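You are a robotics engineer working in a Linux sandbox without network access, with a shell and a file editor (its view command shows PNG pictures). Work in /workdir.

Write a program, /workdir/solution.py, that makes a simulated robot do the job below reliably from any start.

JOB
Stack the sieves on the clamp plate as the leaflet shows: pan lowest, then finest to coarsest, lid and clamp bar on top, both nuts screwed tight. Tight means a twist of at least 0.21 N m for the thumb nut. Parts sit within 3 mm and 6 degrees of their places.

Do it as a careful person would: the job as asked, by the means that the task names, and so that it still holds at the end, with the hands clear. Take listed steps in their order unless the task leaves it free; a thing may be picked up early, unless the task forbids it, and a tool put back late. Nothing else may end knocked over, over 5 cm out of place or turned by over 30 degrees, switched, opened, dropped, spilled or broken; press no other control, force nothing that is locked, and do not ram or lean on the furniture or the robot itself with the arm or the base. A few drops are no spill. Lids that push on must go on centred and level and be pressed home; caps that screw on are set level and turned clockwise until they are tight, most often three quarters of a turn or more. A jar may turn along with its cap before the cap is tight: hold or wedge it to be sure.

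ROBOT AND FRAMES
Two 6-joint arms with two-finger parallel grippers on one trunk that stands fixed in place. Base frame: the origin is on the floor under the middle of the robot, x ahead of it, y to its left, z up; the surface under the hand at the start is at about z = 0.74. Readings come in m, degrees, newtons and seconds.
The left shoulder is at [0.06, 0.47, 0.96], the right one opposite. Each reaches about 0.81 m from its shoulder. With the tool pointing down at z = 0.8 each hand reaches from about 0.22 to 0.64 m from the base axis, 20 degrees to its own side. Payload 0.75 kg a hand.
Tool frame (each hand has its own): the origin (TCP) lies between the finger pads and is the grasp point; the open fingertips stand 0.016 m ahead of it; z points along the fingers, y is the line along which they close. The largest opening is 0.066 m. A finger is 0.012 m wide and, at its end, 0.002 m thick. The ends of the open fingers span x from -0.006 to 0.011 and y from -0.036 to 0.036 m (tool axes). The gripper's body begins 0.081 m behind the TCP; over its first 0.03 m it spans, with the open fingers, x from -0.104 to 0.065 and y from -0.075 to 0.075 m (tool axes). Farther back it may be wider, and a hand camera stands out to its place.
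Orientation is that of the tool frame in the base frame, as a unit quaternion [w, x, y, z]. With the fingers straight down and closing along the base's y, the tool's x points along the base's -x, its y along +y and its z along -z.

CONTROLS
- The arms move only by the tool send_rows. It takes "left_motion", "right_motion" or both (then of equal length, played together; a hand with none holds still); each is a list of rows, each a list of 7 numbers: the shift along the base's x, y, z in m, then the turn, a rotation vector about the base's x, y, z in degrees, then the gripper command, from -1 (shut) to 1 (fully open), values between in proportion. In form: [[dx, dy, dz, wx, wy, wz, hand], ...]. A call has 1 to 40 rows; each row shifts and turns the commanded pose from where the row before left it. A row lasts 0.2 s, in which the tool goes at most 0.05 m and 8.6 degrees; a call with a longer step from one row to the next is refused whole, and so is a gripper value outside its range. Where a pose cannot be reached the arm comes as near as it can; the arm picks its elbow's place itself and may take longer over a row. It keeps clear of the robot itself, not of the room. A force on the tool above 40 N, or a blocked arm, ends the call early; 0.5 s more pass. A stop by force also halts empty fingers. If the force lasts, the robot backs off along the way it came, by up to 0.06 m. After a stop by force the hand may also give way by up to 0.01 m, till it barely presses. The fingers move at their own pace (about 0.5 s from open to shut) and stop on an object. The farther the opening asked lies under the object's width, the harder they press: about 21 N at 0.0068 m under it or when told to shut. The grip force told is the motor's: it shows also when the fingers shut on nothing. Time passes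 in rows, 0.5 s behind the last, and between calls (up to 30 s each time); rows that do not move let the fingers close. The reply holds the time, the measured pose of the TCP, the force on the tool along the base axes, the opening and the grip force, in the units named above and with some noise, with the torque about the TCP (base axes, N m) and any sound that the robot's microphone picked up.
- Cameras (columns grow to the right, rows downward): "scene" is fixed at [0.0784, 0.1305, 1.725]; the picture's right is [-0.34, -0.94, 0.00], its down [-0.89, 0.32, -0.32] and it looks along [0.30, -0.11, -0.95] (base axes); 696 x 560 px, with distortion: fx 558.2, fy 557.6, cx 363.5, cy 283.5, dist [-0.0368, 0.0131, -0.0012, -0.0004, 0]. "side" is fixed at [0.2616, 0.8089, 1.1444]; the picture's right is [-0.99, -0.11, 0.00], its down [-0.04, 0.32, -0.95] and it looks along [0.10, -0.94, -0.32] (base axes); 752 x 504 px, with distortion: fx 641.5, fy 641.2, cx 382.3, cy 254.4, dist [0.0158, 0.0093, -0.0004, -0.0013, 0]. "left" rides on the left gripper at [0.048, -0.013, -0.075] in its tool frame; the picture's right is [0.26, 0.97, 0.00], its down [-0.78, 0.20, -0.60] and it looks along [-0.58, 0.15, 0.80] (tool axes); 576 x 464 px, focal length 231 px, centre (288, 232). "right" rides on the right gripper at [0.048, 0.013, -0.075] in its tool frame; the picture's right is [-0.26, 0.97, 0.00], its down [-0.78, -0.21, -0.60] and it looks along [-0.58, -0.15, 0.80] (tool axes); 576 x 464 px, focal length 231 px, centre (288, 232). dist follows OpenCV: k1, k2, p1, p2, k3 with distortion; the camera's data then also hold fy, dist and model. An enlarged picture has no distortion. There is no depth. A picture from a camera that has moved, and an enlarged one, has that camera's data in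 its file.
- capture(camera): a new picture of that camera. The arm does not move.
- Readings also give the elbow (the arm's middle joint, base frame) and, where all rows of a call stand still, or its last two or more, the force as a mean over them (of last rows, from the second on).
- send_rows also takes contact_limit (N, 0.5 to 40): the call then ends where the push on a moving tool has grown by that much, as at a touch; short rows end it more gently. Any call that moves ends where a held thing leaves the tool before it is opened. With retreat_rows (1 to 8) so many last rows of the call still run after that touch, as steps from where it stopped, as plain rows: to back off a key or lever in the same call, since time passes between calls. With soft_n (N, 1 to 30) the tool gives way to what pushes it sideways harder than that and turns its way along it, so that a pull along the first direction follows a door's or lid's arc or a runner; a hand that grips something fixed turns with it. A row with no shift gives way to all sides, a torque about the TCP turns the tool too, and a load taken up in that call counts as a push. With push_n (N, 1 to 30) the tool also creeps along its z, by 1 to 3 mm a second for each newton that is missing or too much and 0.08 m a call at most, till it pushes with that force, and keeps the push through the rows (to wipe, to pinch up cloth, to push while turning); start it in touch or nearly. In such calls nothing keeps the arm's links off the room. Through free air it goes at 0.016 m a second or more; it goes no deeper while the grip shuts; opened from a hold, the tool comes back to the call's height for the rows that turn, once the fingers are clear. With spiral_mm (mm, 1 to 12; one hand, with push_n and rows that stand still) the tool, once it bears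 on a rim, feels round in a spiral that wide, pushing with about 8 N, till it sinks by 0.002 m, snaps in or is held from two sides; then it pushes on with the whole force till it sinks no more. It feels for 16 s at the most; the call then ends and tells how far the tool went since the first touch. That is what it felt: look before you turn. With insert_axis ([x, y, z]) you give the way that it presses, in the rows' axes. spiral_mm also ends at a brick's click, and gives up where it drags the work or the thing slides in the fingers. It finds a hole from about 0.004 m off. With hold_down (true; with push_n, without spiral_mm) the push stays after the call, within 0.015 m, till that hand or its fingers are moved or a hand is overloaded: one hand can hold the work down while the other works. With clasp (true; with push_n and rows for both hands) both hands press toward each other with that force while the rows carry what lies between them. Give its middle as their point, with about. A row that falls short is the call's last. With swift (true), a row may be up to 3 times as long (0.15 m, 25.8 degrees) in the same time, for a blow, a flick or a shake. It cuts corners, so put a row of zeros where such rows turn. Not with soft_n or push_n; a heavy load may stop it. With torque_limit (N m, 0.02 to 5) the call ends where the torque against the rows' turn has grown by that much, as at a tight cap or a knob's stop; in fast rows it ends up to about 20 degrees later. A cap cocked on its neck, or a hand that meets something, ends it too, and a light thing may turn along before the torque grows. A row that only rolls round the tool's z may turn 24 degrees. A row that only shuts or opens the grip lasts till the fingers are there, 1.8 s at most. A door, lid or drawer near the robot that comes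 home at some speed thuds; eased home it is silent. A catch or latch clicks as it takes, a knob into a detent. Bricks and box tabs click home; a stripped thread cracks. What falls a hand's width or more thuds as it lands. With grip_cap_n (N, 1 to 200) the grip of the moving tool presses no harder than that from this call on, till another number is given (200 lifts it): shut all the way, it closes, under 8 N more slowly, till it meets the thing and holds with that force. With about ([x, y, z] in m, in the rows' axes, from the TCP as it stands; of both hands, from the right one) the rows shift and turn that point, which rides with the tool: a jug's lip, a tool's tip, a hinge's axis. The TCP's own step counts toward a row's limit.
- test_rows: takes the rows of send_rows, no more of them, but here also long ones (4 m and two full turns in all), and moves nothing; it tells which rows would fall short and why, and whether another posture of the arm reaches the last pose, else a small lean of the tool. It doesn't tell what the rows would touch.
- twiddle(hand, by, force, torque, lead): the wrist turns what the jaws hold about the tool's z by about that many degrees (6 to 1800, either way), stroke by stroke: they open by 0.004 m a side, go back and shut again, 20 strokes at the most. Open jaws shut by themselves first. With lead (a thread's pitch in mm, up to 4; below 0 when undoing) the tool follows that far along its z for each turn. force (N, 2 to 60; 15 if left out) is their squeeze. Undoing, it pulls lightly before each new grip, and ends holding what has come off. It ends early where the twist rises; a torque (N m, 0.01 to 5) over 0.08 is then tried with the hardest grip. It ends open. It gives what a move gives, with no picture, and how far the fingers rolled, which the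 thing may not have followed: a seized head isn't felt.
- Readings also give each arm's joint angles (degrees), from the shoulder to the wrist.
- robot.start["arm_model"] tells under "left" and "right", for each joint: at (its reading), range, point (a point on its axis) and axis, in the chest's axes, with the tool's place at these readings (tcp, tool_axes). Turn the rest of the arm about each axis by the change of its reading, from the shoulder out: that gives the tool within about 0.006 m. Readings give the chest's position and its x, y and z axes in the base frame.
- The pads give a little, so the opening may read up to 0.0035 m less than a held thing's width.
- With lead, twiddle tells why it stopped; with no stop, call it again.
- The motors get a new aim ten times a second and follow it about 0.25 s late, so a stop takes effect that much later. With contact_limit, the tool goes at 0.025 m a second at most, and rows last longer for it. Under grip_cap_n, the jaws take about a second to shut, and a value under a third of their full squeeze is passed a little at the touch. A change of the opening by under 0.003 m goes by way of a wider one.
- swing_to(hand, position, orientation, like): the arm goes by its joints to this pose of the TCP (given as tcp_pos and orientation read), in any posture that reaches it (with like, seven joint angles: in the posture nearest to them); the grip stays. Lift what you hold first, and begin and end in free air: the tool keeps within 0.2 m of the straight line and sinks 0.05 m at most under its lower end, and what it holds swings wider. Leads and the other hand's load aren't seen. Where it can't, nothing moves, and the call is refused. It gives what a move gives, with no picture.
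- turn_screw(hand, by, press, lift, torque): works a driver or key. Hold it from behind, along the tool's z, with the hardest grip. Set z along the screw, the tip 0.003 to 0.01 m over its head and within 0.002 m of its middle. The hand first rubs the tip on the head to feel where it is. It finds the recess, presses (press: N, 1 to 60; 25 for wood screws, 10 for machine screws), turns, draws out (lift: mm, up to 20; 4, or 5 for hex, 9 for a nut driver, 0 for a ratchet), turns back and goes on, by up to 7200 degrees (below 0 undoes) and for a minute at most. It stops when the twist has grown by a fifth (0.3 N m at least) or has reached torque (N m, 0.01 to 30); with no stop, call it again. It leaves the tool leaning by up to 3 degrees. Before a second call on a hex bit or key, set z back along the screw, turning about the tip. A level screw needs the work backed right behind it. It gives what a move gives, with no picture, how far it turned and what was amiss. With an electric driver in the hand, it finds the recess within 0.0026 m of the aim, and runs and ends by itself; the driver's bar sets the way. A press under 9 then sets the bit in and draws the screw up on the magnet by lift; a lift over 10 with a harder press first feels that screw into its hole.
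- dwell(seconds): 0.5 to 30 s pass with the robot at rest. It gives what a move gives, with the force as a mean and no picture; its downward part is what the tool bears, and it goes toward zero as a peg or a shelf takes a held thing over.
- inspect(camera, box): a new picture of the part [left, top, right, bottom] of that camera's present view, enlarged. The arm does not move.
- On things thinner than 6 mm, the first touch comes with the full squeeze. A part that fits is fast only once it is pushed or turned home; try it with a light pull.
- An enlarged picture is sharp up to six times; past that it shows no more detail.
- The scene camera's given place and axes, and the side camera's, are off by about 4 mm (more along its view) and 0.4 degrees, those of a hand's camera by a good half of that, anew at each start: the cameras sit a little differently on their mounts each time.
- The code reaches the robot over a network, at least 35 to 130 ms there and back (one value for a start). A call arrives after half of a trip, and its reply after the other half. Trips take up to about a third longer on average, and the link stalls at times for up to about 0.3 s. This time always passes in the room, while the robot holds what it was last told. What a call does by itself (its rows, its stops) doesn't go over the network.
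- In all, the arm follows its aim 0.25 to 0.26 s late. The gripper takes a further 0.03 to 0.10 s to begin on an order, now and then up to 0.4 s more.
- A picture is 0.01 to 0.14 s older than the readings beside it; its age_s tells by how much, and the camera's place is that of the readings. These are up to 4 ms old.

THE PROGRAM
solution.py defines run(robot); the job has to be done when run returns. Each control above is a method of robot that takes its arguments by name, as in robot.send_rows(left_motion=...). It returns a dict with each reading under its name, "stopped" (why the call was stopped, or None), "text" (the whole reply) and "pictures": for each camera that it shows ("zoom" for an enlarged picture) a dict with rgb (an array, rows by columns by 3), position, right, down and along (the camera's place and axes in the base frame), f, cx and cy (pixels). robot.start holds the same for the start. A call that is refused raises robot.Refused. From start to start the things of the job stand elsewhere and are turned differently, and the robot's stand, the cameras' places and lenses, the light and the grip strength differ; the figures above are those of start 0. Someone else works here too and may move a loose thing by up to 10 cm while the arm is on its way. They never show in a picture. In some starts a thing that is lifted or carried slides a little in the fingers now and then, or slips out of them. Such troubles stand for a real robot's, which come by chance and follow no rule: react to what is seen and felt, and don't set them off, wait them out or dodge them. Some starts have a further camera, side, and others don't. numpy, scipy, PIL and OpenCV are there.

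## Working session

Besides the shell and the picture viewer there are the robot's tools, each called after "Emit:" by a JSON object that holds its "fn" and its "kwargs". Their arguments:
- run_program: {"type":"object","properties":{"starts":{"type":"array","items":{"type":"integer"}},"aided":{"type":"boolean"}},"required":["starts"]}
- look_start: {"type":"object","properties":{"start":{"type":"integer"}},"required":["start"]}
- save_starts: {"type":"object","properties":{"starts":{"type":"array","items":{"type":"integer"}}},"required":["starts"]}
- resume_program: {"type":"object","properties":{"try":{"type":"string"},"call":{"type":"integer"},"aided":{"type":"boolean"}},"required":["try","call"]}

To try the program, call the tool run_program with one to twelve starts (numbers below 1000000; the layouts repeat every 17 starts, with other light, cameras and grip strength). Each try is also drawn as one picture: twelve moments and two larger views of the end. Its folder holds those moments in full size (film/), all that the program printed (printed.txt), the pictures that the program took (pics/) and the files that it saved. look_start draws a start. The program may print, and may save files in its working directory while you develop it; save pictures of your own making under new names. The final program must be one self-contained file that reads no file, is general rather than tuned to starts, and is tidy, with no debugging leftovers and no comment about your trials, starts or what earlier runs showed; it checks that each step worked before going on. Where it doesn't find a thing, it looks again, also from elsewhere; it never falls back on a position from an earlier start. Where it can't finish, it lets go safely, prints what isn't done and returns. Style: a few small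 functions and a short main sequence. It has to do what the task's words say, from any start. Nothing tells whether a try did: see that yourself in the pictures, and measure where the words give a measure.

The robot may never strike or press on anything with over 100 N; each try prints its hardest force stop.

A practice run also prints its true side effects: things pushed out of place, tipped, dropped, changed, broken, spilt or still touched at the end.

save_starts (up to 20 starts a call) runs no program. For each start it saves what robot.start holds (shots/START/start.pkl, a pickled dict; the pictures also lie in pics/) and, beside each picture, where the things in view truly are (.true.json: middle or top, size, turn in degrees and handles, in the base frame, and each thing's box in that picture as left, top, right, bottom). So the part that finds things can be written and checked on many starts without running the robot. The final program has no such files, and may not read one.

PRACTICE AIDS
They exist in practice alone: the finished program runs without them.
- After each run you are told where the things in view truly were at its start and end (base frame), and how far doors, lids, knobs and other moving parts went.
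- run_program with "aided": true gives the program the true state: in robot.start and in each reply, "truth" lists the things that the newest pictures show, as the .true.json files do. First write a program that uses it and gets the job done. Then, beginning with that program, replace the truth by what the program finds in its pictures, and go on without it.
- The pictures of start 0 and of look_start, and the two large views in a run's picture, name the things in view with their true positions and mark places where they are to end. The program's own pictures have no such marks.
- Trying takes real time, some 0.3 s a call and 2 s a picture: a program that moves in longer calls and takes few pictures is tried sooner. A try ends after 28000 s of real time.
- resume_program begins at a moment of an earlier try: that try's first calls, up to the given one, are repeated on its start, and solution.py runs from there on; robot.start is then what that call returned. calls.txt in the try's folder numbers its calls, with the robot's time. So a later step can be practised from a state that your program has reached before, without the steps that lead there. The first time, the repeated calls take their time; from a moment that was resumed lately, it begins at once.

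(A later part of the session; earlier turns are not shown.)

Emit:
{"fn": "run_program", "kwargs": {"starts": [170,171,172,173,175,177,178,179,181,182,184,167], "aided": true}}

```text
start 170: the program ran to its end; ended at 1230 s after 561 calls; force stops 0; side effects: none; picture: runs/045_start170/film.png
truly, at the start (base frame, m): sieve pan middle [0.299, 0.137, 0.764], turned 143.0 degrees; finest sieve middle [0.464, -0.305, 0.766], turned 178.0 degrees; fine sieve middle [0.372, -0.185, 0.766], turned -90.0 degrees; medium sieve middle [0.389, 0.273, 0.765], turned -144.0 degrees; coarse sieve middle [0.558, -0.238, 0.766], turned -85.0 degrees; coarsest sieve middle [0.489, 0.137, 0.766], turned -165.0 degrees; sieve lid middle [0.525, 0.257, 0.764], turned -17.0 degrees; clamp bar middle [0.362, -0.045, 0.763], turned -90.0 degrees; thumb nut middle [0.28, -0.287, 0.748], turned -66.0 degrees; thumb nut middle [0.269, -0.231, 0.748], turned 54.0 degrees; sieve clamp plate middle [0.487, -0.045, 0.851], turned -90.0 degrees; sieve kit board middle [0.457, -0.045, 0.749], turned -90.0 degrees; sieve leaflet middle [0.735, 0.001, 0.873], turned -95.0 degrees
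truly, at the end (base frame, m): sieve pan middle [0.487, -0.045, 0.785], turned 40.0 degrees; finest sieve middle [0.486, -0.045, 0.811], turned 33.0 degrees; fine sieve middle [0.486, -0.045, 0.837], turned -180.0 degrees; medium sieve middle [0.487, -0.044, 0.863], turned 82.0 degrees; coarse sieve middle [0.487, -0.045, 0.889], turned -59.0 degrees; coarsest sieve middle [0.488, -0.045, 0.915], turned 146.0 degrees; sieve lid middle [0.488, -0.045, 0.939], turned -143.0 degrees; clamp bar middle [0.486, -0.045, 0.938], turned -90.0 degrees; thumb nut middle [0.28, -0.287, 0.748], turned -66.0 degrees; thumb nut middle [0.269, -0.231, 0.748], turned 54.0 degrees
Setback: test drop
Setback: test drop
Setback: the left hand has no room with the finest sieve
Setback: test drop
Setback: test drop
Setback: test drop

start 171: the program ran to its end; ended at 1293 s after 566 calls; force stops 0; side effects: sieve bar is still touched; picture: runs/045_start171/film.png
truly, at the start (base frame, m): sieve pan middle [0.413, 0.101, 0.766], turned -26.0 degrees; finest sieve middle [0.553, -0.327, 0.766], turned -142.0 degrees; fine sieve middle [0.391, -0.194, 0.766], turned 78.0 degrees; medium sieve middle [0.294, 0.087, 0.763], turned 73.0 degrees; coarse sieve middle [0.519, -0.209, 0.766], turned 57.0 degrees; coarsest sieve middle [0.542, 0.091, 0.766], turned 17.0 degrees; sieve lid middle [0.507, 0.247, 0.764], turned 17.0 degrees; clamp bar middle [0.362, -0.045, 0.763], turned -90.0 degrees; thumb nut middle [0.301, -0.22, 0.75], turned 153.0 degrees; thumb nut middle [0.406, -0.38, 0.748], turned 46.0 degrees; sieve clamp plate middle [0.487, -0.045, 0.851], turned -90.0 degrees; sieve kit board middle [0.457, -0.045, 0.749], turned -90.0 degrees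; sieve leaflet middle [0.745, 0.034, 0.873], turned -82.0 degrees
truly, at the end (base frame, m): sieve pan middle [0.487, -0.044, 0.785], turned -86.0 degrees; finest sieve middle [0.488, -0.044, 0.811], turned -63.0 degrees; fine sieve middle [0.488, -0.044, 0.837], turned 127.0 degrees; medium sieve middle [0.488, -0.044, 0.863], turned -48.0 degrees; coarse sieve middle [0.487, -0.044, 0.889], turned 77.0 degrees; coarsest sieve middle [0.487, -0.044, 0.915], turned -13.0 degrees; sieve lid middle [0.487, -0.044, 0.939], turned 90.0 degrees; clamp bar middle [0.41, -0.045, 0.975], turned -90.0 degrees; thumb nut middle [0.3, -0.22, 0.75], turned 153.0 degrees; thumb nut middle [0.406, -0.38, 0.748], turned 46.0 degrees; sieve clamp plate middle [0.487, -0.045, 0.851], turned -90.0 degrees; sieve kit board middle [0.457, -0.045, 0.749], turned -90.0 degrees; sieve leaflet middle [0.745, 0.034, 0.873], turned -82.0 degrees
Setback: test drop
Setback: test drop
Setback: something is in the left hand's way
Setback: the coarse sieve isn't where it was
Setback: test drop
Setback: the right hand has no room with the coarsest sieve
Setback: the clamp bar isn't in the fingers as it should be
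Setback: test drop
Setback: the right hand has no room with the clamp bar
Setback: there is no place to set the clamp bar down
Setback: there is no place to set the clamp bar down
Setback: there is no place to set the clamp bar down
Not done: putting on the clamp bar, putting on the left nut, putting on the right nut, tightening the left nut, tightening the right nut
Setback: there is no place to set the clamp bar down
Setback: there is no place to set the clamp bar down
Setback: there is no place to set the clamp bar down
Setback: there is no place to set the clamp bar down
Setback: there is no place to set the clamp bar down
Setback: there is no place to set the clamp bar down

start 172: the program ran to its end; ended at 942 s after 547 calls; force stops 0; side effects: none; picture: runs/045_start172/film.png
truly, at the start (base frame, m): sieve pan middle [0.372, 0.145, 0.766], turned -90.0 degrees; finest sieve middle [0.483, -0.328, 0.762], turned 179.0 degrees; fine sieve middle [0.372, -0.135, 0.766], turned -90.0 degrees; medium sieve middle [0.385, 0.293, 0.766], turned -14.0 degrees; coarse sieve middle [0.56, -0.14, 0.766], turned -111.0 degrees; coarsest sieve middle [0.487, 0.145, 0.766], turned -90.0 degrees; sieve lid middle [0.522, 0.305, 0.764], turned 144.0 degrees; clamp bar middle [0.362, 0.005, 0.763], turned -90.0 degrees; thumb nut middle [0.289, 0.085, 0.748], turned 63.0 degrees; thumb nut middle [0.277, -0.197, 0.748], turned -43.0 degrees; sieve clamp plate middle [0.487, 0.005, 0.851], turned -90.0 degrees; sieve kit board middle [0.457, 0.005, 0.749], turned -90.0 degrees
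truly, at the end (base frame, m): sieve pan middle [0.486, 0.004, 0.785], turned -146.0 degrees; finest sieve middle [0.486, 0.004, 0.811], turned -43.0 degrees; fine sieve middle [0.486, 0.004, 0.837], turned -60.0 degrees; medium sieve middle [0.485, 0.004, 0.863], turned -58.0 degrees; coarse sieve middle [0.485, 0.004, 0.889], turned -94.0 degrees; coarsest sieve middle [0.485, 0.004, 0.915], turned -88.0 degrees; sieve lid middle [0.484, 0.004, 0.939], turned 155.0 degrees; clamp bar middle [0.486, 0.004, 0.938], turned -90.0 degrees; thumb nut middle [0.289, 0.085, 0.748], turned 63.0 degrees; thumb nut middle [0.277, -0.197, 0.748], turned -43.0 degrees
Setback: the coarsest sieve isn't in the fingers as it should be
Setback: test drop
Setback: test drop
Setback: test drop

start 173: the program ran to its end; ended at 807 s after 438 calls; force stops 0; side effects: none; picture: runs/045_start173/film.png
truly, at the start (base frame, m): sieve pan middle [0.507, 0.222, 0.766], turned 80.0 degrees; finest sieve middle [0.514, -0.271, 0.766], turned -49.0 degrees; fine sieve middle [0.578, -0.146, 0.766], turned -76.0 degrees; medium sieve middle [0.395, 0.293, 0.766], turned -54.0 degrees; coarse sieve middle [0.369, -0.317, 0.764], turned -174.0 degrees; coarsest sieve middle [0.626, 0.146, 0.766], turned 25.0 degrees; sieve lid middle [0.623, 0.3, 0.764], turned 108.0 degrees; clamp bar middle [0.412, 0.005, 0.763], turned -90.0 degrees; thumb nut middle [0.35, -0.111, 0.75], turned 174.0 degrees; thumb nut middle [0.345, 0.002, 0.748], turned 96.0 degrees; sieve clamp plate middle [0.537, 0.005, 0.851], turned -90.0 degrees; sieve kit board middle [0.507, 0.005, 0.749], turned -90.0 degrees
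truly, at the end (base frame, m): sieve pan middle [0.537, 0.005, 0.785], turned 176.0 degrees; finest sieve middle [0.537, 0.004, 0.811], turned 51.0 degrees; fine sieve middle [0.537, 0.004, 0.837], turned -47.0 degrees; medium sieve middle [0.536, 0.004, 0.863], turned -166.0 degrees; coarse sieve middle [0.537, 0.004, 0.889], turned -27.0 degrees; coarsest sieve middle [0.537, 0.004, 0.915], turned 10.0 degrees; sieve lid middle [0.538, 0.005, 0.939], turned 114.0 degrees; clamp bar middle [0.455, -0.004, 0.754], turned -91.0 degrees; thumb nut middle [0.35, -0.111, 0.75], turned 174.0 degrees; thumb nut middle [0.345, 0.002, 0.748], turned 96.0 degrees
Setback: the pan has slid to the fingers' ends
Setback: test drop
Setback: test drop
Setback: no hand can bring the clamp bar to its seat
Setback: no hand can bring the clamp bar to its seat
Setback: no hand can bring the clamp bar to its seat
Setback: no hand can bring the clamp bar to its seat
Setback: no hand can bring the clamp bar to its seat
Not done: putting on the clamp bar, putting on the left nut, putting on the right nut, tightening the left nut, tightening the right nut

start 175: the program ran to its end; ended at 1432 s after 618 calls; force stops 0; side effects: sieve bar is still touched; picture: runs/045_start175/film.png
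truly, at the start (base frame, m): sieve pan middle [0.372, 0.095, 0.766], turned -90.0 degrees; finest sieve middle [0.396, -0.35, 0.766], turned -174.0 degrees; fine sieve middle [0.356, -0.227, 0.766], turned 42.0 degrees; medium sieve middle [0.355, 0.237, 0.766], turned 117.0 degrees; coarse sieve middle [0.487, -0.185, 0.766], turned -90.0 degrees; coarsest sieve middle [0.495, 0.1, 0.766], turned -108.0 degrees; sieve lid middle [0.581, 0.235, 0.764], turned 104.0 degrees; clamp bar middle [0.362, -0.045, 0.763], turned -90.0 degrees; thumb nut middle [0.3, -0.043, 0.75], turned -24.0 degrees; thumb nut middle [0.562, -0.297, 0.758], turned 114.0 degrees; sieve clamp plate middle [0.487, -0.045, 0.851], turned -90.0 degrees; sieve kit board middle [0.457, -0.045, 0.749], turned -90.0 degrees
truly, at the end (base frame, m): sieve pan middle [0.487, -0.045, 0.785], turned -118.0 degrees; finest sieve middle [0.487, -0.045, 0.811], turned 27.0 degrees; fine sieve middle [0.487, -0.044, 0.837], turned -128.0 degrees; medium sieve middle [0.487, -0.044, 0.863], turned 28.0 degrees; coarse sieve middle [0.487, -0.044, 0.889], turned -47.0 degrees; coarsest sieve middle [0.487, -0.044, 0.915], turned -90.0 degrees; sieve lid middle [0.487, -0.044, 0.939], turned 9.0 degrees; clamp bar middle [0.412, -0.065, 1.025], turned -92.0 degrees; thumb nut middle [0.3, -0.043, 0.75], turned -24.0 degrees; thumb nut middle [0.562, -0.297, 0.758], turned 114.0 degrees; sieve clamp plate middle [0.487, -0.045, 0.851], turned -90.0 degrees; sieve kit board middle [0.457, -0.045, 0.749], turned -90.0 degrees; sieve leaflet middle [0.733, -0.145, 0.873], turned -93.0 degrees
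Setback: test drop
Setback: test drop
Setback: test drop
Setback: test drop
Setback: test drop
Setback: test drop
Setback: the left hand has no room with the clamp bar
Setback: there is no place to set the clamp bar down
Setback: there is no place to set the clamp bar down
Setback: there is no place to set the clamp bar down
Setback: there is no place to set the clamp bar down
Not done: putting on the clamp bar, putting on the left nut, putting on the right nut, tightening the left nut, tightening the right nut
Setback: there is no place to set the clamp bar down
Setback: there is no place to set the clamp bar down
Setback: there is no place to set the clamp bar down
Setback: there is no place to set the clamp bar down
Setback: there is no place to set the clamp bar down
Setback: there is no place to set the clamp bar down

start 177: the program ran to its end; ended at 1354 s after 698 calls; force stops 0; side effects: none; picture: runs/045_start177/film.png
truly, at the start (base frame, m): sieve pan middle [0.343, 0.21, 0.763], turned 134.0 degrees; finest sieve middle [0.504, -0.352, 0.756], turned -165.0 degrees; fine sieve middle [0.422, -0.135, 0.766], turned -90.0 degrees; medium sieve middle [0.437, 0.337, 0.762], turned 118.0 degrees; coarse sieve middle [0.614, -0.295, 0.766], turned 163.0 degrees; coarsest sieve middle [0.612, 0.217, 0.766], turned 176.0 degrees; sieve lid middle [0.557, 0.324, 0.762], turned -90.0 degrees; clamp bar middle [0.412, 0.005, 0.763], turned -90.0 degrees; thumb nut middle [0.412, -0.251, 0.758], turned 8.0 degrees; thumb nut middle [0.312, -0.142, 0.748], turned -64.0 degrees; sieve clamp plate middle [0.537, 0.005, 0.851], turned -90.0 degrees; sieve kit board middle [0.507, 0.005, 0.749], turned -90.0 degrees; sieve leaflet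 middle [0.805, 0.03, 0.873], turned -95.0 degrees
truly, at the end (base frame, m): sieve pan middle [0.536, 0.005, 0.785], turned 131.0 degrees; finest sieve middle [0.536, 0.004, 0.811], turned -103.0 degrees; fine sieve middle [0.536, 0.004, 0.837], turned -7.0 degrees; medium sieve middle [0.536, 0.004, 0.863], turned -32.0 degrees; coarse sieve middle [0.535, 0.004, 0.889], turned -140.0 degrees; coarsest sieve middle [0.535, 0.004, 0.915], turned 144.0 degrees; sieve lid middle [0.535, 0.004, 0.939], turned 157.0 degrees; clamp bar middle [0.538, 0.005, 0.938], turned -90.0 degrees; thumb nut middle [0.412, -0.251, 0.758], turned 8.0 degrees; thumb nut middle [0.312, -0.142, 0.748], turned -64.0 degrees
Setback: test drop
Setback: the left hand has no room with the finest sieve
Setback: test drop
Setback: test drop
Setback: the clamp bar has slid to the fingers' ends
Setback: the clamp bar has slid to the fingers' ends
Setback: the clamp bar has slid to the fingers' ends
Setback: the clamp bar has slid to the fingers' ends

start 178: the program ran to its end; ended at 1303 s after 673 calls; force stops 0; side effects: none; picture: runs/045_start178/film.png
truly, at the start (base frame, m): sieve pan middle [0.375, 0.146, 0.766], turned 142.0 degrees; finest sieve middle [0.555, -0.335, 0.762], turned -147.0 degrees; fine sieve middle [0.346, -0.269, 0.763], turned -7.0 degrees; medium sieve middle [0.417, 0.269, 0.766], turned 83.0 degrees; coarse sieve middle [0.367, -0.157, 0.766], turned -26.0 degrees; coarsest sieve middle [0.558, 0.199, 0.766], turned -179.0 degrees; sieve lid middle [0.542, 0.31, 0.764], turned -124.0 degrees; clamp bar middle [0.412, 0.005, 0.763], turned -90.0 degrees; thumb nut middle [0.608, -0.245, 0.758], turned -111.0 degrees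; thumb nut middle [0.539, -0.134, 0.758], turned 135.0 degrees; sieve clamp plate middle [0.537, 0.005, 0.851], turned -90.0 degrees; sieve kit board middle [0.507, 0.005, 0.749], turned -90.0 degrees
truly, at the end (base frame, m): sieve pan middle [0.537, 0.005, 0.785], turned 54.0 degrees; finest sieve middle [0.536, 0.005, 0.811], turned -38.0 degrees; fine sieve middle [0.536, 0.005, 0.837], turned -9.0 degrees; medium sieve middle [0.535, 0.006, 0.863], turned -34.0 degrees; coarse sieve middle [0.535, 0.006, 0.889], turned 83.0 degrees; coarsest sieve middle [0.534, 0.005, 0.915], turned 130.0 degrees; sieve lid middle [0.534, 0.005, 0.939], turned 108.0 degrees; clamp bar middle [0.532, 0.007, 0.946], turned -96.0 degrees; thumb nut middle [0.608, -0.245, 0.758], turned -111.0 degrees; thumb nut middle [0.539, -0.134, 0.758], turned 135.0 degrees
Setback: test drop
Setback: the left hand has no room with the fine sieve
Setback: test drop
Setback: stopped in row 13 (left hand): the held thing left the tool; the commanded pose is now the measured one
Setback: test drop
Setback: the left hand has no room with the clamp bar
Setback: the clamp bar is stuck
Setback: no hand can bring the clamp bar to its seat
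Setback: no hand can bring the clamp bar to its seat
Setback: no hand can bring the clamp bar to its seat
Not done: putting on the clamp bar, putting on the left nut, putting on the right nut, tightening the left nut, tightening the right nut

start 179: the program ran to its end; ended at 1011 s after 509 calls; force stops 0; side effects: none; picture: runs/045_start179/film.png
truly, at the start (base frame, m): sieve pan middle [0.403, 0.1, 0.766], turned -18.0 degrees; finest sieve middle [0.496, -0.386, 0.761], turned -43.0 degrees; fine sieve middle [0.366, -0.345, 0.766], turned -16.0 degrees; medium sieve middle [0.333, 0.225, 0.766], turned -18.0 degrees; coarse sieve middle [0.451, -0.221, 0.766], turned -114.0 degrees; coarsest sieve middle [0.522, 0.112, 0.766], turned 142.0 degrees; sieve lid middle [0.516, 0.234, 0.764], turned 73.0 degrees; clamp bar middle [0.362, -0.045, 0.763], turned -90.0 degrees; thumb nut middle [0.303, -0.075, 0.753], turned 114.0 degrees; thumb nut middle [0.572, -0.268, 0.758], turned 91.0 degrees; sieve clamp plate middle [0.487, -0.045, 0.851], turned -90.0 degrees; sieve kit board middle [0.457, -0.045, 0.749], turned -90.0 degrees; sieve leaflet middle [0.763, -0.157, 0.873], turned -83.0 degrees
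truly, at the end (base frame, m): sieve pan middle [0.487, -0.045, 0.785], turned -46.0 degrees; finest sieve middle [0.486, -0.046, 0.811], turned 83.0 degrees; fine sieve middle [0.486, -0.045, 0.837], turned -180.0 degrees; medium sieve middle [0.486, -0.045, 0.863], turned -102.0 degrees; coarse sieve middle [0.486, -0.045, 0.889], turned -84.0 degrees; coarsest sieve middle [0.487, -0.045, 0.915], turned 159.0 degrees; sieve lid middle [0.487, -0.045, 0.939], turned 137.0 degrees; clamp bar middle [0.403, -0.034, 0.754], turned -89.0 degrees; thumb nut middle [0.303, -0.075, 0.753], turned 114.0 degrees; thumb nut middle [0.572, -0.268, 0.758], turned 91.0 degrees
Setback: test drop
Setback: test drop
Setback: the coarse sieve isn't where it was
Setback: test drop
Setback: test drop
Setback: no hand can bring the clamp bar to its seat
Setback: no hand can bring the clamp bar to its seat
Setback: no hand can bring the clamp bar to its seat
Setback: no hand can bring the clamp bar to its seat
Setback: no hand can bring the clamp bar to its seat
Not done: putting on the clamp bar, putting on the left nut, putting on the right nut, tightening the left nut, tightening the right nut

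start 181: the program ran to its end; ended at 876 s after 423 calls; force stops 0; side effects: none; picture: runs/045_start181/film.png
truly, at the start (base frame, m): sieve pan middle [0.319, 0.093, 0.766], turned -145.0 degrees; finest sieve middle [0.509, -0.323, 0.766], turned -118.0 degrees; fine sieve middle [0.321, -0.183, 0.766], turned 89.0 degrees; medium sieve middle [0.332, 0.204, 0.766], turned 1.0 degrees; coarse sieve middle [0.583, -0.215, 0.766], turned 2.0 degrees; coarsest sieve middle [0.554, 0.096, 0.766], turned 28.0 degrees; sieve lid middle [0.484, 0.301, 0.756], turned -172.0 degrees; clamp bar middle [0.362, -0.045, 0.763], turned -90.0 degrees; thumb nut middle [0.323, -0.367, 0.75], turned -155.0 degrees; thumb nut middle [0.412, -0.209, 0.758], turned -20.0 degrees; sieve clamp plate middle [0.487, -0.045, 0.851], turned -90.0 degrees; sieve kit board middle [0.457, -0.045, 0.749], turned -90.0 degrees; sieve leaflet middle [0.746, 0.023, 0.873], turned -90.0 degrees
truly, at the end (base frame, m): sieve pan middle [0.487, -0.045, 0.785], turned 87.0 degrees; finest sieve middle [0.487, -0.045, 0.811], turned -16.0 degrees; fine sieve middle [0.486, -0.045, 0.837], turned 159.0 degrees; medium sieve middle [0.486, -0.044, 0.863], turned -109.0 degrees; coarse sieve middle [0.486, -0.044, 0.889], turned 26.0 degrees; coarsest sieve middle [0.486, -0.044, 0.915], turned 38.0 degrees; sieve lid middle [0.486, -0.044, 0.939], turned 45.0 degrees; clamp bar middle [0.412, -0.041, 0.754], turned -95.0 degrees; thumb nut middle [0.323, -0.367, 0.75], turned -155.0 degrees; thumb nut middle [0.412, -0.209, 0.758], turned -20.0 degrees
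Setback: test drop
Setback: the finest sieve isn't in the fingers as it should be
Setback: test drop
Setback: no hand can bring the clamp bar to its seat
Setback: no hand can bring the clamp bar to its seat
Setback: no hand can bring the clamp bar to its seat
Setback: no hand can bring the clamp bar to its seat
Setback: no hand can bring the clamp bar to its seat
Not done: putting on the clamp bar, putting on the left nut, putting on the right nut, tightening the left nut, tightening the right nut

start 182: the program ran to its end; ended at 794 s after 459 calls; force stops 0; side effects: none; picture: runs/045_start182/film.png
truly, at the start (base frame, m): sieve pan middle [0.343, -0.004, 0.763], turned 141.0 degrees; finest sieve middle [0.543, -0.423, 0.766], turned 101.0 degrees; fine sieve middle [0.343, -0.373, 0.763], turned -14.0 degrees; medium sieve middle [0.409, 0.134, 0.766], turned -100.0 degrees; coarse sieve middle [0.632, -0.289, 0.766], turned -174.0 degrees; coarsest sieve middle [0.584, 0.042, 0.766], turned 106.0 degrees; sieve lid middle [0.581, 0.146, 0.764], turned 171.0 degrees; clamp bar middle [0.412, -0.145, 0.763], turned -90.0 degrees; thumb nut middle [0.325, -0.208, 0.748], turned -76.0 degrees; thumb nut middle [0.457, -0.481, 0.748], turned 164.0 degrees; sieve clamp plate middle [0.537, -0.145, 0.851], turned -90.0 degrees; sieve kit board middle [0.507, -0.145, 0.749], turned -90.0 degrees
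truly, at the end (base frame, m): sieve pan middle [0.536, -0.145, 0.785], turned -30.0 degrees; finest sieve middle [0.536, -0.145, 0.811], turned -28.0 degrees; fine sieve middle [0.536, -0.145, 0.837], turned 46.0 degrees; medium sieve middle [0.537, -0.145, 0.863], turned -156.0 degrees; coarse sieve middle [0.537, -0.146, 0.889], turned -167.0 degrees; coarsest sieve middle [0.536, -0.146, 0.915], turned 53.0 degrees; sieve lid middle [0.536, -0.145, 0.939], turned 126.0 degrees; clamp bar middle [0.538, -0.146, 0.941], turned -90.0 degrees; thumb nut middle [0.325, -0.208, 0.748], turned -76.0 degrees; thumb nut middle [0.457, -0.481, 0.748], turned 164.0 degrees
Setback: stopped in row 1 (right hand): the held thing left the tool; the commanded pose is now the measured one
Setback: test drop

start 184: the program ran to its end; ended at 703 s after 402 calls; force stops 0; side effects: sieve bar is still touched; picture: runs/045_start184/film.png
truly, at the start (base frame, m): sieve pan middle [0.461, -0.152, 0.766], turned -61.0 degrees; finest sieve middle [0.621, -0.229, 0.766], turned -10.0 degrees; fine sieve middle [0.449, -0.361, 0.756], turned -130.0 degrees; medium sieve middle [0.453, 0.259, 0.766], turned -176.0 degrees; coarse sieve middle [0.336, -0.129, 0.762], turned 113.0 degrees; coarsest sieve middle [0.437, 0.151, 0.766], turned 169.0 degrees; sieve lid middle [0.555, 0.255, 0.764], turned -94.0 degrees; clamp bar middle [0.412, 0.005, 0.763], turned -90.0 degrees; thumb nut middle [0.598, -0.122, 0.758], turned 140.0 degrees; thumb nut middle [0.537, -0.337, 0.748], turned -97.0 degrees; sieve kit board middle [0.507, 0.005, 0.749], turned -90.0 degrees; sieve clamp plate middle [0.537, 0.005, 0.851], turned -90.0 degrees
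truly, at the end (base frame, m): sieve pan middle [0.537, 0.005, 0.785], turned 4.0 degrees; finest sieve middle [0.536, 0.005, 0.811], turned 23.0 degrees; fine sieve middle [0.536, 0.005, 0.837], turned -9.0 degrees; medium sieve middle [0.536, 0.005, 0.863], turned 71.0 degrees; coarse sieve middle [0.536, 0.005, 0.889], turned 156.0 degrees; coarsest sieve middle [0.536, 0.005, 0.915], turned -114.0 degrees; sieve lid middle [0.536, 0.005, 0.939], turned -89.0 degrees; clamp bar middle [0.476, -0.011, 1.018], turned -82.0 degrees; thumb nut middle [0.598, -0.122, 0.758], turned 140.0 degrees; thumb nut middle [0.537, -0.337, 0.748], turned -97.0 degrees; sieve clamp plate middle [0.537, 0.005, 0.851], turned -90.0 degrees; sieve kit board middle [0.507, 0.005, 0.749], turned -90.0 degrees; sieve leaflet middle [0.813, -0.057, 0.873], turned -95.0 degrees
Setback: test drop
Setback: the left hand has no room with the clamp bar
Setback: there is no place to set the clamp bar down
Setback: there is no place to set the clamp bar down
Setback: there is no place to set the clamp bar down
Setback: there is no place to set the clamp bar down
Not done: putting on the clamp bar, putting on the left nut, putting on the right nut, tightening the left nut, tightening the right nut
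Setback: there is no place to set the clamp bar down
Setback: there is no place to set the clamp bar down
Setback: there is no place to set the clamp bar down
Setback: there is no place to set the clamp bar down
Setback: there is no place to set the clamp bar down
Setback: there is no place to set the clamp bar down

start 167: the program ran to its end; ended at 797 s after 436 calls; force stops 0; side effects: none; picture: runs/045_start167/film.png
truly, at the start (base frame, m): sieve pan middle [0.461, -0.152, 0.766], turned -61.0 degrees; finest sieve middle [0.621, -0.229, 0.766], turned -10.0 degrees; fine sieve middle [0.449, -0.361, 0.756], turned -130.0 degrees; medium sieve middle [0.453, 0.259, 0.766], turned -176.0 degrees; coarse sieve middle [0.336, -0.129, 0.762], turned 113.0 degrees; coarsest sieve middle [0.437, 0.151, 0.766], turned 169.0 degrees; sieve lid middle [0.555, 0.255, 0.764], turned -94.0 degrees; clamp bar middle [0.412, 0.005, 0.763], turned -90.0 degrees; thumb nut middle [0.598, -0.122, 0.758], turned 140.0 degrees; thumb nut middle [0.537, -0.337, 0.748], turned -97.0 degrees; sieve kit board middle [0.507, 0.005, 0.749], turned -90.0 degrees; sieve clamp plate middle [0.537, 0.005, 0.851], turned -90.0 degrees
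truly, at the end (base frame, m): sieve pan middle [0.536, 0.005, 0.785], turned -163.0 degrees; finest sieve middle [0.536, 0.005, 0.811], turned 23.0 degrees; fine sieve middle [0.535, 0.005, 0.837], turned -33.0 degrees; medium sieve middle [0.535, 0.005, 0.863], turned 72.0 degrees; coarse sieve middle [0.536, 0.005, 0.889], turned 155.0 degrees; coarsest sieve middle [0.536, 0.005, 0.915], turned -114.0 degrees; sieve lid middle [0.537, 0.004, 0.939], turned -84.0 degrees; clamp bar middle [0.537, 0.006, 0.938], turned -89.0 degrees; thumb nut middle [0.598, -0.122, 0.758], turned 140.0 degrees; thumb nut middle [0.537, -0.337, 0.748], turned -97.0 degrees
Setback: test drop
Setback: test drop
```

```bash
cd /workdir; for d in runs/045_*; do echo "== $d"; awk '/DROPPING clamp/{p=1} p' $d/log.txt | grep "DROPP\|LANDED\|TROUBLE\|^[0-9]* ==\|relay\|slid\|shut\|^[0-9]* left \[" | cut -c1-130 | head -16; done
```

```text
== runs/045_start167
144 DROPPING clamp bar 8 15 [0.432, -0.003, 0.867]
145 LANDED [('clamp bar', [-0.115, -0.008, -0.005], 0)]
145 TROUBLE test drop attempt>put_on>place>seat>drop_test
160 == clamp bar 1.7 right 60
164 shut [-0.2 0.3 -0.0 0.1 0.1 -0.1] 0.0351 32.6
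164 slid [-0.2 -2.1 -1.5]
166 left [0.2 -0.1 -0.2] 0.2
== runs/045_start170
431 DROPPING clamp bar 8 16 [0.374, -0.044, 0.86]
431 LANDED [('clamp bar', [-0.106, 0.019, -0.005], 0)]
431 TROUBLE test drop attempt>put_on>place>seat>drop_test
442 == clamp bar 1.89 left 45
448 shut [0.6 -0.5 1.5 -0.2 -0.2 0.2] 0.035 28.5
449 slid [-0.5 1.0 -1.0]
450 left [-0.8 -1.1 -0.5] 0.6
== runs/045_start171
467 DROPPING clamp bar 8 15 [0.38, -0.054, 0.867]
467 LANDED [('clamp bar', [-0.094, -0.007, -0.009], 18)]
467 TROUBLE test drop attempt>put_on>place>seat>drop_test
479 == clamp bar 1.13 right 35
487 relay 1.329134636647701 None
494 shut [0.3 0.1 0.7 0.2 -0.2 -0.2] 0.0354 29.3
494 slid [1.4 -1.2 -1.2]
494 TROUBLE the right hand has no room with the clamp bar attempt>put_on>place>seat>stance
496 TROUBLE there is no place to set the clamp bar down attempt>clear_hands>set_down
496 TROUBLE there is no place to set the clamp bar down attempt>clear_hands>set_down
497 TROUBLE there is no place to set the clamp bar down attempt>clear_hands>set_down
498 TROUBLE there is no place to set the clamp bar down attempt>clear_hands>set_down
499 TROUBLE there is no place to set the clamp bar down attempt>clear_hands>set_down
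500 TROUBLE there is no place to set the clamp bar down attempt>clear_hands>set_down
501 TROUBLE there is no place to set the clamp bar down attempt>clear_hands>set_down
502 TROUBLE there is no place to set the clamp bar down attempt>clear_hands>set_down
== runs/045_start172
179 DROPPING clamp bar 8 16 [0.37, 0.012, 0.879]
179 LANDED [('clamp bar', [-0.124, -0.006, -0.005], 0)]
179 TROUBLE test drop attempt>put_on>place>seat>drop_test
188 == clamp bar 1.93 right 40
193 shut [-0.2 -0.5 -0.1 -0.2 -0.1 0.2] 0.0351 24.8
194 slid [0.2 0.4 -1.1]
195 left [-0.6 0.3 -1.3] 0.6
== runs/045_start173
110 DROPPING clamp bar 11 15 [0.463, -0.002, 0.917]
110 LANDED [('clamp bar', [-0.089, -0.013, -0.014], 0)]
110 TROUBLE test drop attempt>put_on>place>seat>drop_test
120 == clamp bar -0.6 left 10
126 relay -0.39887402298188696 None
126 TROUBLE no hand can bring the clamp bar to its seat attempt>put_on>place>fetch
135 == clamp bar -0.6 left 10
142 relay -0.39887402298188696 None
142 TROUBLE no hand can bring the clamp bar to its seat attempt>put_on>place>fetch
151 == clamp bar -0.6 left 10
157 relay -0.39887402298188696 None
157 TROUBLE no hand can bring the clamp bar to its seat attempt>put_on>place>fetch
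166 == clamp bar -0.6 left 10
172 relay -0.39887402298188696 None
172 TROUBLE no hand can bring the clamp bar to its seat attempt>put_on>place>fetch
182 == clamp bar -0.6 left 10
== runs/045_start175
502 DROPPING clamp bar 8 15 [0.384, -0.036, 0.871]
502 LANDED [('clamp bar', [-0.095, 0.002, -0.008], 21)]
502 TROUBLE test drop attempt>put_on>place>seat>drop_test
515 == clamp bar 1.27 left 45
523 relay 1.4725684723349663 None
530 shut [1.1 -1.4 1.7 -0.4 -0.2 -0.1] 0.0355 33.3
530 slid [0.8 1.6 -1.8]
530 TROUBLE the left hand has no room with the clamp bar attempt>put_on>place>seat>stance
531 TROUBLE there is no place to set the clamp bar down attempt>clear_hands>set_down
532 TROUBLE there is no place to set the clamp bar down attempt>clear_hands>set_down
533 TROUBLE there is no place to set the clamp bar down attempt>clear_hands>set_down
534 TROUBLE there is no place to set the clamp bar down attempt>clear_hands>set_down
535 TROUBLE there is no place to set the clamp bar down attempt>clear_hands>set_down
536 TROUBLE there is no place to set the clamp bar down attempt>clear_hands>set_down
537 TROUBLE there is no place to set the clamp bar down attempt>clear_hands>set_down
539 TROUBLE there is no place to set the clamp bar down attempt>clear_hands>set_down
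== runs/045_start177
248 DROPPING clamp bar 8 16 [0.414, 0.005, 0.879]
248 LANDED [('clamp bar', [-0.117, -0.001, -0.005], 0)]
248 TROUBLE test drop attempt>put_on>place>seat>drop_test
258 == clamp bar 1.3 right 60
267 relay 1.504520554413676 None
273 shut [0.3 -0.5 -0.1 -0.1 0.1 -0.1] 0.0354 33.6
273 slid [0.6 -2.9 6.6]
273 TROUBLE the clamp bar has slid to the fingers' ends attempt>put_on>place>fetch>pick
282 == clamp bar 1.3 right 60
288 relay 1.504164412869041 None
294 shut [-0.6 -0.1 0.8 -0.1 0.3 0.3] 0.0351 32.9
294 slid [-2.0 -3.2 8.2]
294 TROUBLE the clamp bar has slid to the fingers' ends attempt>put_on>place>fetch>pick
306 == clamp bar 1.3 right 60
312 relay 1.5030519838913083 None
319 shut [0.7 0.2 -0.3 0.1 -0.1 -0.2] 0.0352 33.4
== runs/045_start178
304 DROPPING clamp bar 12 16 [0.451, 0.01, 0.93]
304 LANDED [('clamp bar', [-0.084, 0.007, -0.014], 0)]
304 TROUBLE test drop attempt>put_on>place>seat>drop_test
316 == clamp bar -0.6 right 10
324 relay 1.143687120876663 [[ 1.   -0.02  0.    0.41]
332 shut [6.2 4.8 1.0 -0.0 -0.1 0.8] 0.0349 33.3
333 slid [-6.3 -2.5 -0.8]
340 shut [0.0 0.3 -0.6 0.1 0.0 0.2] 0.0351 33.6
341 slid [-2.5 2.2 1.5]
345 TROUBLE the left hand has no room with the clamp bar attempt>put_on>place>seat>stance
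345 TROUBLE the clamp bar is stuck attempt>clear_hands>lift
354 == clamp bar -0.51 left 10
364 relay -0.3090429195346039 None
364 TROUBLE no hand can bring the clamp bar to its seat attempt>put_on>place>fetch
372 == clamp bar -0.51 left 10
380 relay -0.3090429195346039 None
== runs/045_start179
248 DROPPING clamp bar 11 16 [0.403, -0.035, 0.902]
249 LANDED [('clamp bar', [-0.084, 0.012, -0.014], 0)]
249 TROUBLE test drop attempt>put_on>place>seat>drop_test
260 == clamp bar -0.6 right 10
268 relay -0.39887402298188696 None
268 TROUBLE no hand can bring the clamp bar to its seat attempt>put_on>place>fetch
280 == clamp bar -0.6 right 10
287 relay -0.39887402298188696 None
287 TROUBLE no hand can bring the clamp bar to its seat attempt>put_on>place>fetch
297 == clamp bar -0.6 right 10
303 relay -0.39887402298188696 None
303 TROUBLE no hand can bring the clamp bar to its seat attempt>put_on>place>fetch
313 == clamp bar -0.6 right 10
321 relay -0.39887402298188696 None
321 TROUBLE no hand can bring the clamp bar to its seat attempt>put_on>place>fetch
331 == clamp bar -0.6 right 10
== runs/045_start181
218 DROPPING clamp bar 10 16 [0.387, -0.036, 0.89]
218 LANDED [('clamp bar', [-0.066, 0.005, -0.014], 0)]
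218 TROUBLE test drop attempt>put_on>place>seat>drop_test
228 == clamp bar -0.6 right 10
234 relay -0.39887402298188696 None
234 TROUBLE no hand can bring the clamp bar to its seat attempt>put_on>place>fetch
244 == clamp bar -0.6 right 10
250 relay -0.39887402298188696 None
250 TROUBLE no hand can bring the clamp bar to its seat attempt>put_on>place>fetch
260 == clamp bar -0.6 right 10
266 relay -0.39887402298188696 None
266 TROUBLE no hand can bring the clamp bar to its seat attempt>put_on>place>fetch
277 == clamp bar -0.6 right 10
286 relay -0.39887402298188696 None
286 TROUBLE no hand can bring the clamp bar to its seat attempt>put_on>place>fetch
297 == clamp bar -0.6 right 10
== runs/045_start182
102 DROPPING clamp bar 9 17 [0.421, -0.139, 0.898]
102 LANDED [('clamp bar', [-0.105, 0.001, -0.005], 0)]
102 TROUBLE test drop attempt>put_on>place>seat>drop_test
112 == clamp bar 1.7 right 35
117 shut [-0.6 -0.9 0.5 0.1 -0.1 0.1] 0.0353 32.9
118 slid [0.6 -0.4 -0.7]
119 left [0.5 -0.9 2.2] 2.3
== runs/045_start184
70 DROPPING clamp bar 11 16 [0.444, -0.004, 0.922]
70 LANDED [('clamp bar', [-0.083, 0.0, -0.009], 17)]
70 TROUBLE test drop attempt>put_on>place>seat>drop_test
80 == clamp bar 0.87 left 50
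87 relay 1.0728880153438263 None
92 shut [0.4 -0.1 2.0 -0.1 -0.3 -0.2] 0.0354 27.5
92 slid [1.0 0.6 -0.3]
92 TROUBLE the left hand has no room with the clamp bar attempt>put_on>place>seat>stance
93 TROUBLE there is no place to set the clamp bar down attempt>clear_hands>set_down
93 TROUBLE there is no place to set the clamp bar down attempt>clear_hands>set_down
94 TROUBLE there is no place to set the clamp bar down attempt>clear_hands>set_down
95 TROUBLE there is no place to set the clamp bar down attempt>clear_hands>set_down
96 TROUBLE there is no place to set the clamp bar down attempt>clear_hands>set_down
97 TROUBLE there is no place to set the clamp bar down attempt>clear_hands>set_down
97 TROUBLE there is no place to set the clamp bar down attempt>clear_hands>set_down
98 TROUBLE there is no place to set the clamp bar down attempt>clear_hands>set_down
```

```bash
cd /workdir; for d in runs/03[6-9]_* runs/04*_*; do awk -v d=$d '/^[0-9]* == /{p=$3" "$4} /TROUBLE/ && (/isn.t in the fingers/ || /left the tool/ || /slid/){print d, p, $3,$4,$5,$6,$7,$8, $NF}' $d/log.txt; done | cut -c1-190; ls -d runs/03[6-9]_* runs/04*_* | wc -l
```

```text
runs/039_start32 pan 1.74 the pan isn't in the fingers attempt>put_on>place>fetch>pick>check_hold
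runs/039_start32 pan 1.74 stopped in row 1 (right hand): attempt>clear_hands>park>go>follow>send>halt
runs/039_start32 pan 1.68 the pan isn't in the fingers attempt>put_on>place>fetch>pick>check_hold
runs/039_start32 pan 1.68 stopped in row 1 (right hand): attempt>clear_hands>park>go>follow>send>halt
runs/040_start103 left nut the left nut isn't in the attempt>put_on>place>fetch>pick>check_hold
runs/040_start109 fine sieve stopped in row 2 (right hand): attempt>put_on>place>seat>travel>go>follow>send>halt
runs/040_start109 fine sieve the fine sieve isn't in the attempt>put_on>place>fetch>pick>check_hold
runs/040_start32 finest sieve stopped in row 11 (right hand): attempt>put_on>place>seat>travel>go>follow>send>halt
runs/040_start32 coarsest sieve stopped in row 9 (left hand): attempt>put_on>place>seat>travel>go>follow>send>halt
runs/041_start114 medium sieve the medium sieve isn't in the attempt>put_on>place>fetch>pick>check_hold
runs/041_start117 clamp bar stopped in row 7 (left hand): attempt>put_on>place>seat>travel>go>follow>send>halt
runs/041_start122 finest sieve the finest sieve isn't in the attempt>put_on>place>fetch>pick>check_hold
runs/041_start122 left nut the left nut isn't in the attempt>put_on>place>fetch>pick>check_hold
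runs/041_start123 left nut the left nut isn't in the attempt>put_on>place>fetch>pick>check_hold
runs/042_start132 coarsest sieve stopped in row 8 (left hand): attempt>put_on>place>seat>travel>go>follow>send>halt
runs/042_start139 clamp bar stopped in row 9 (left hand): attempt>put_on>place>seat>travel>go>follow>send>halt
runs/043_start143 coarse sieve stopped in row 14 (right hand): attempt>put_on>place>seat>travel>go>follow>send>halt
runs/043_start146 coarsest sieve stopped in row 8 (left hand): attempt>put_on>place>seat>travel>go>follow>send>halt
runs/043_start146 clamp bar the clamp bar isn't in the attempt>put_on>place>fetch>pick>check_hold
runs/043_start149 pan 1.98 the pan isn't in the fingers attempt>put_on>place>fetch>pick>check_hold
runs/044_start157 fine sieve stopped in row 8 (left hand): attempt>put_on>place>seat>travel>go>follow>send>halt
runs/044_start157 coarsest sieve stopped in row 8 (left hand): attempt>put_on>place>seat>travel>go>follow>send>halt
runs/044_start157 right nut stopped in row 16 (right hand): attempt>put_on>place>seat>drop_test>follow>send>halt
runs/044_start158 pan 1.99 the pan isn't in the fingers attempt>put_on>place>fetch>pick>check_hold
runs/044_start158 pan 1.97 the pan isn't in the fingers attempt>put_on>place>fetch>pick>check_hold
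runs/044_start158 lid 2.05 stopped in row 8 (left hand): attempt>put_on>place>seat>drop_test>follow>send>halt
runs/045_start171 clamp bar the clamp bar isn't in the attempt>put_on>place>fetch>pick>check_hold
runs/045_start172 coarsest sieve the coarsest sieve isn't in the attempt>put_on>place>fetch>pick>check_hold
runs/045_start173 pan 1.97 the pan has slid to the attempt>put_on>place>fetch>pick
runs/045_start177 clamp bar the clamp bar has slid to attempt>put_on>place>fetch>pick
runs/045_start177 clamp bar the clamp bar has slid to attempt>put_on>place>fetch>pick
runs/045_start177 clamp bar the clamp bar has slid to attempt>put_on>place>fetch>pick
runs/045_start177 clamp bar the clamp bar has slid to attempt>put_on>place>fetch>pick
runs/045_start178 lid 2.0 stopped in row 13 (left hand): attempt>put_on>place>seat>drop_test>go>follow>send>halt
runs/045_start181 finest sieve the finest sieve isn't in the attempt>put_on>place>fetch>pick>check_hold
runs/045_start182 lid -0.7 stopped in row 1 (right hand): attempt>put_on>place>seat>drop_test>go>follow>send>halt
91awk: fatal: cannot open file `runs/036_start4/log.txt' for reading: No such file or directory
```

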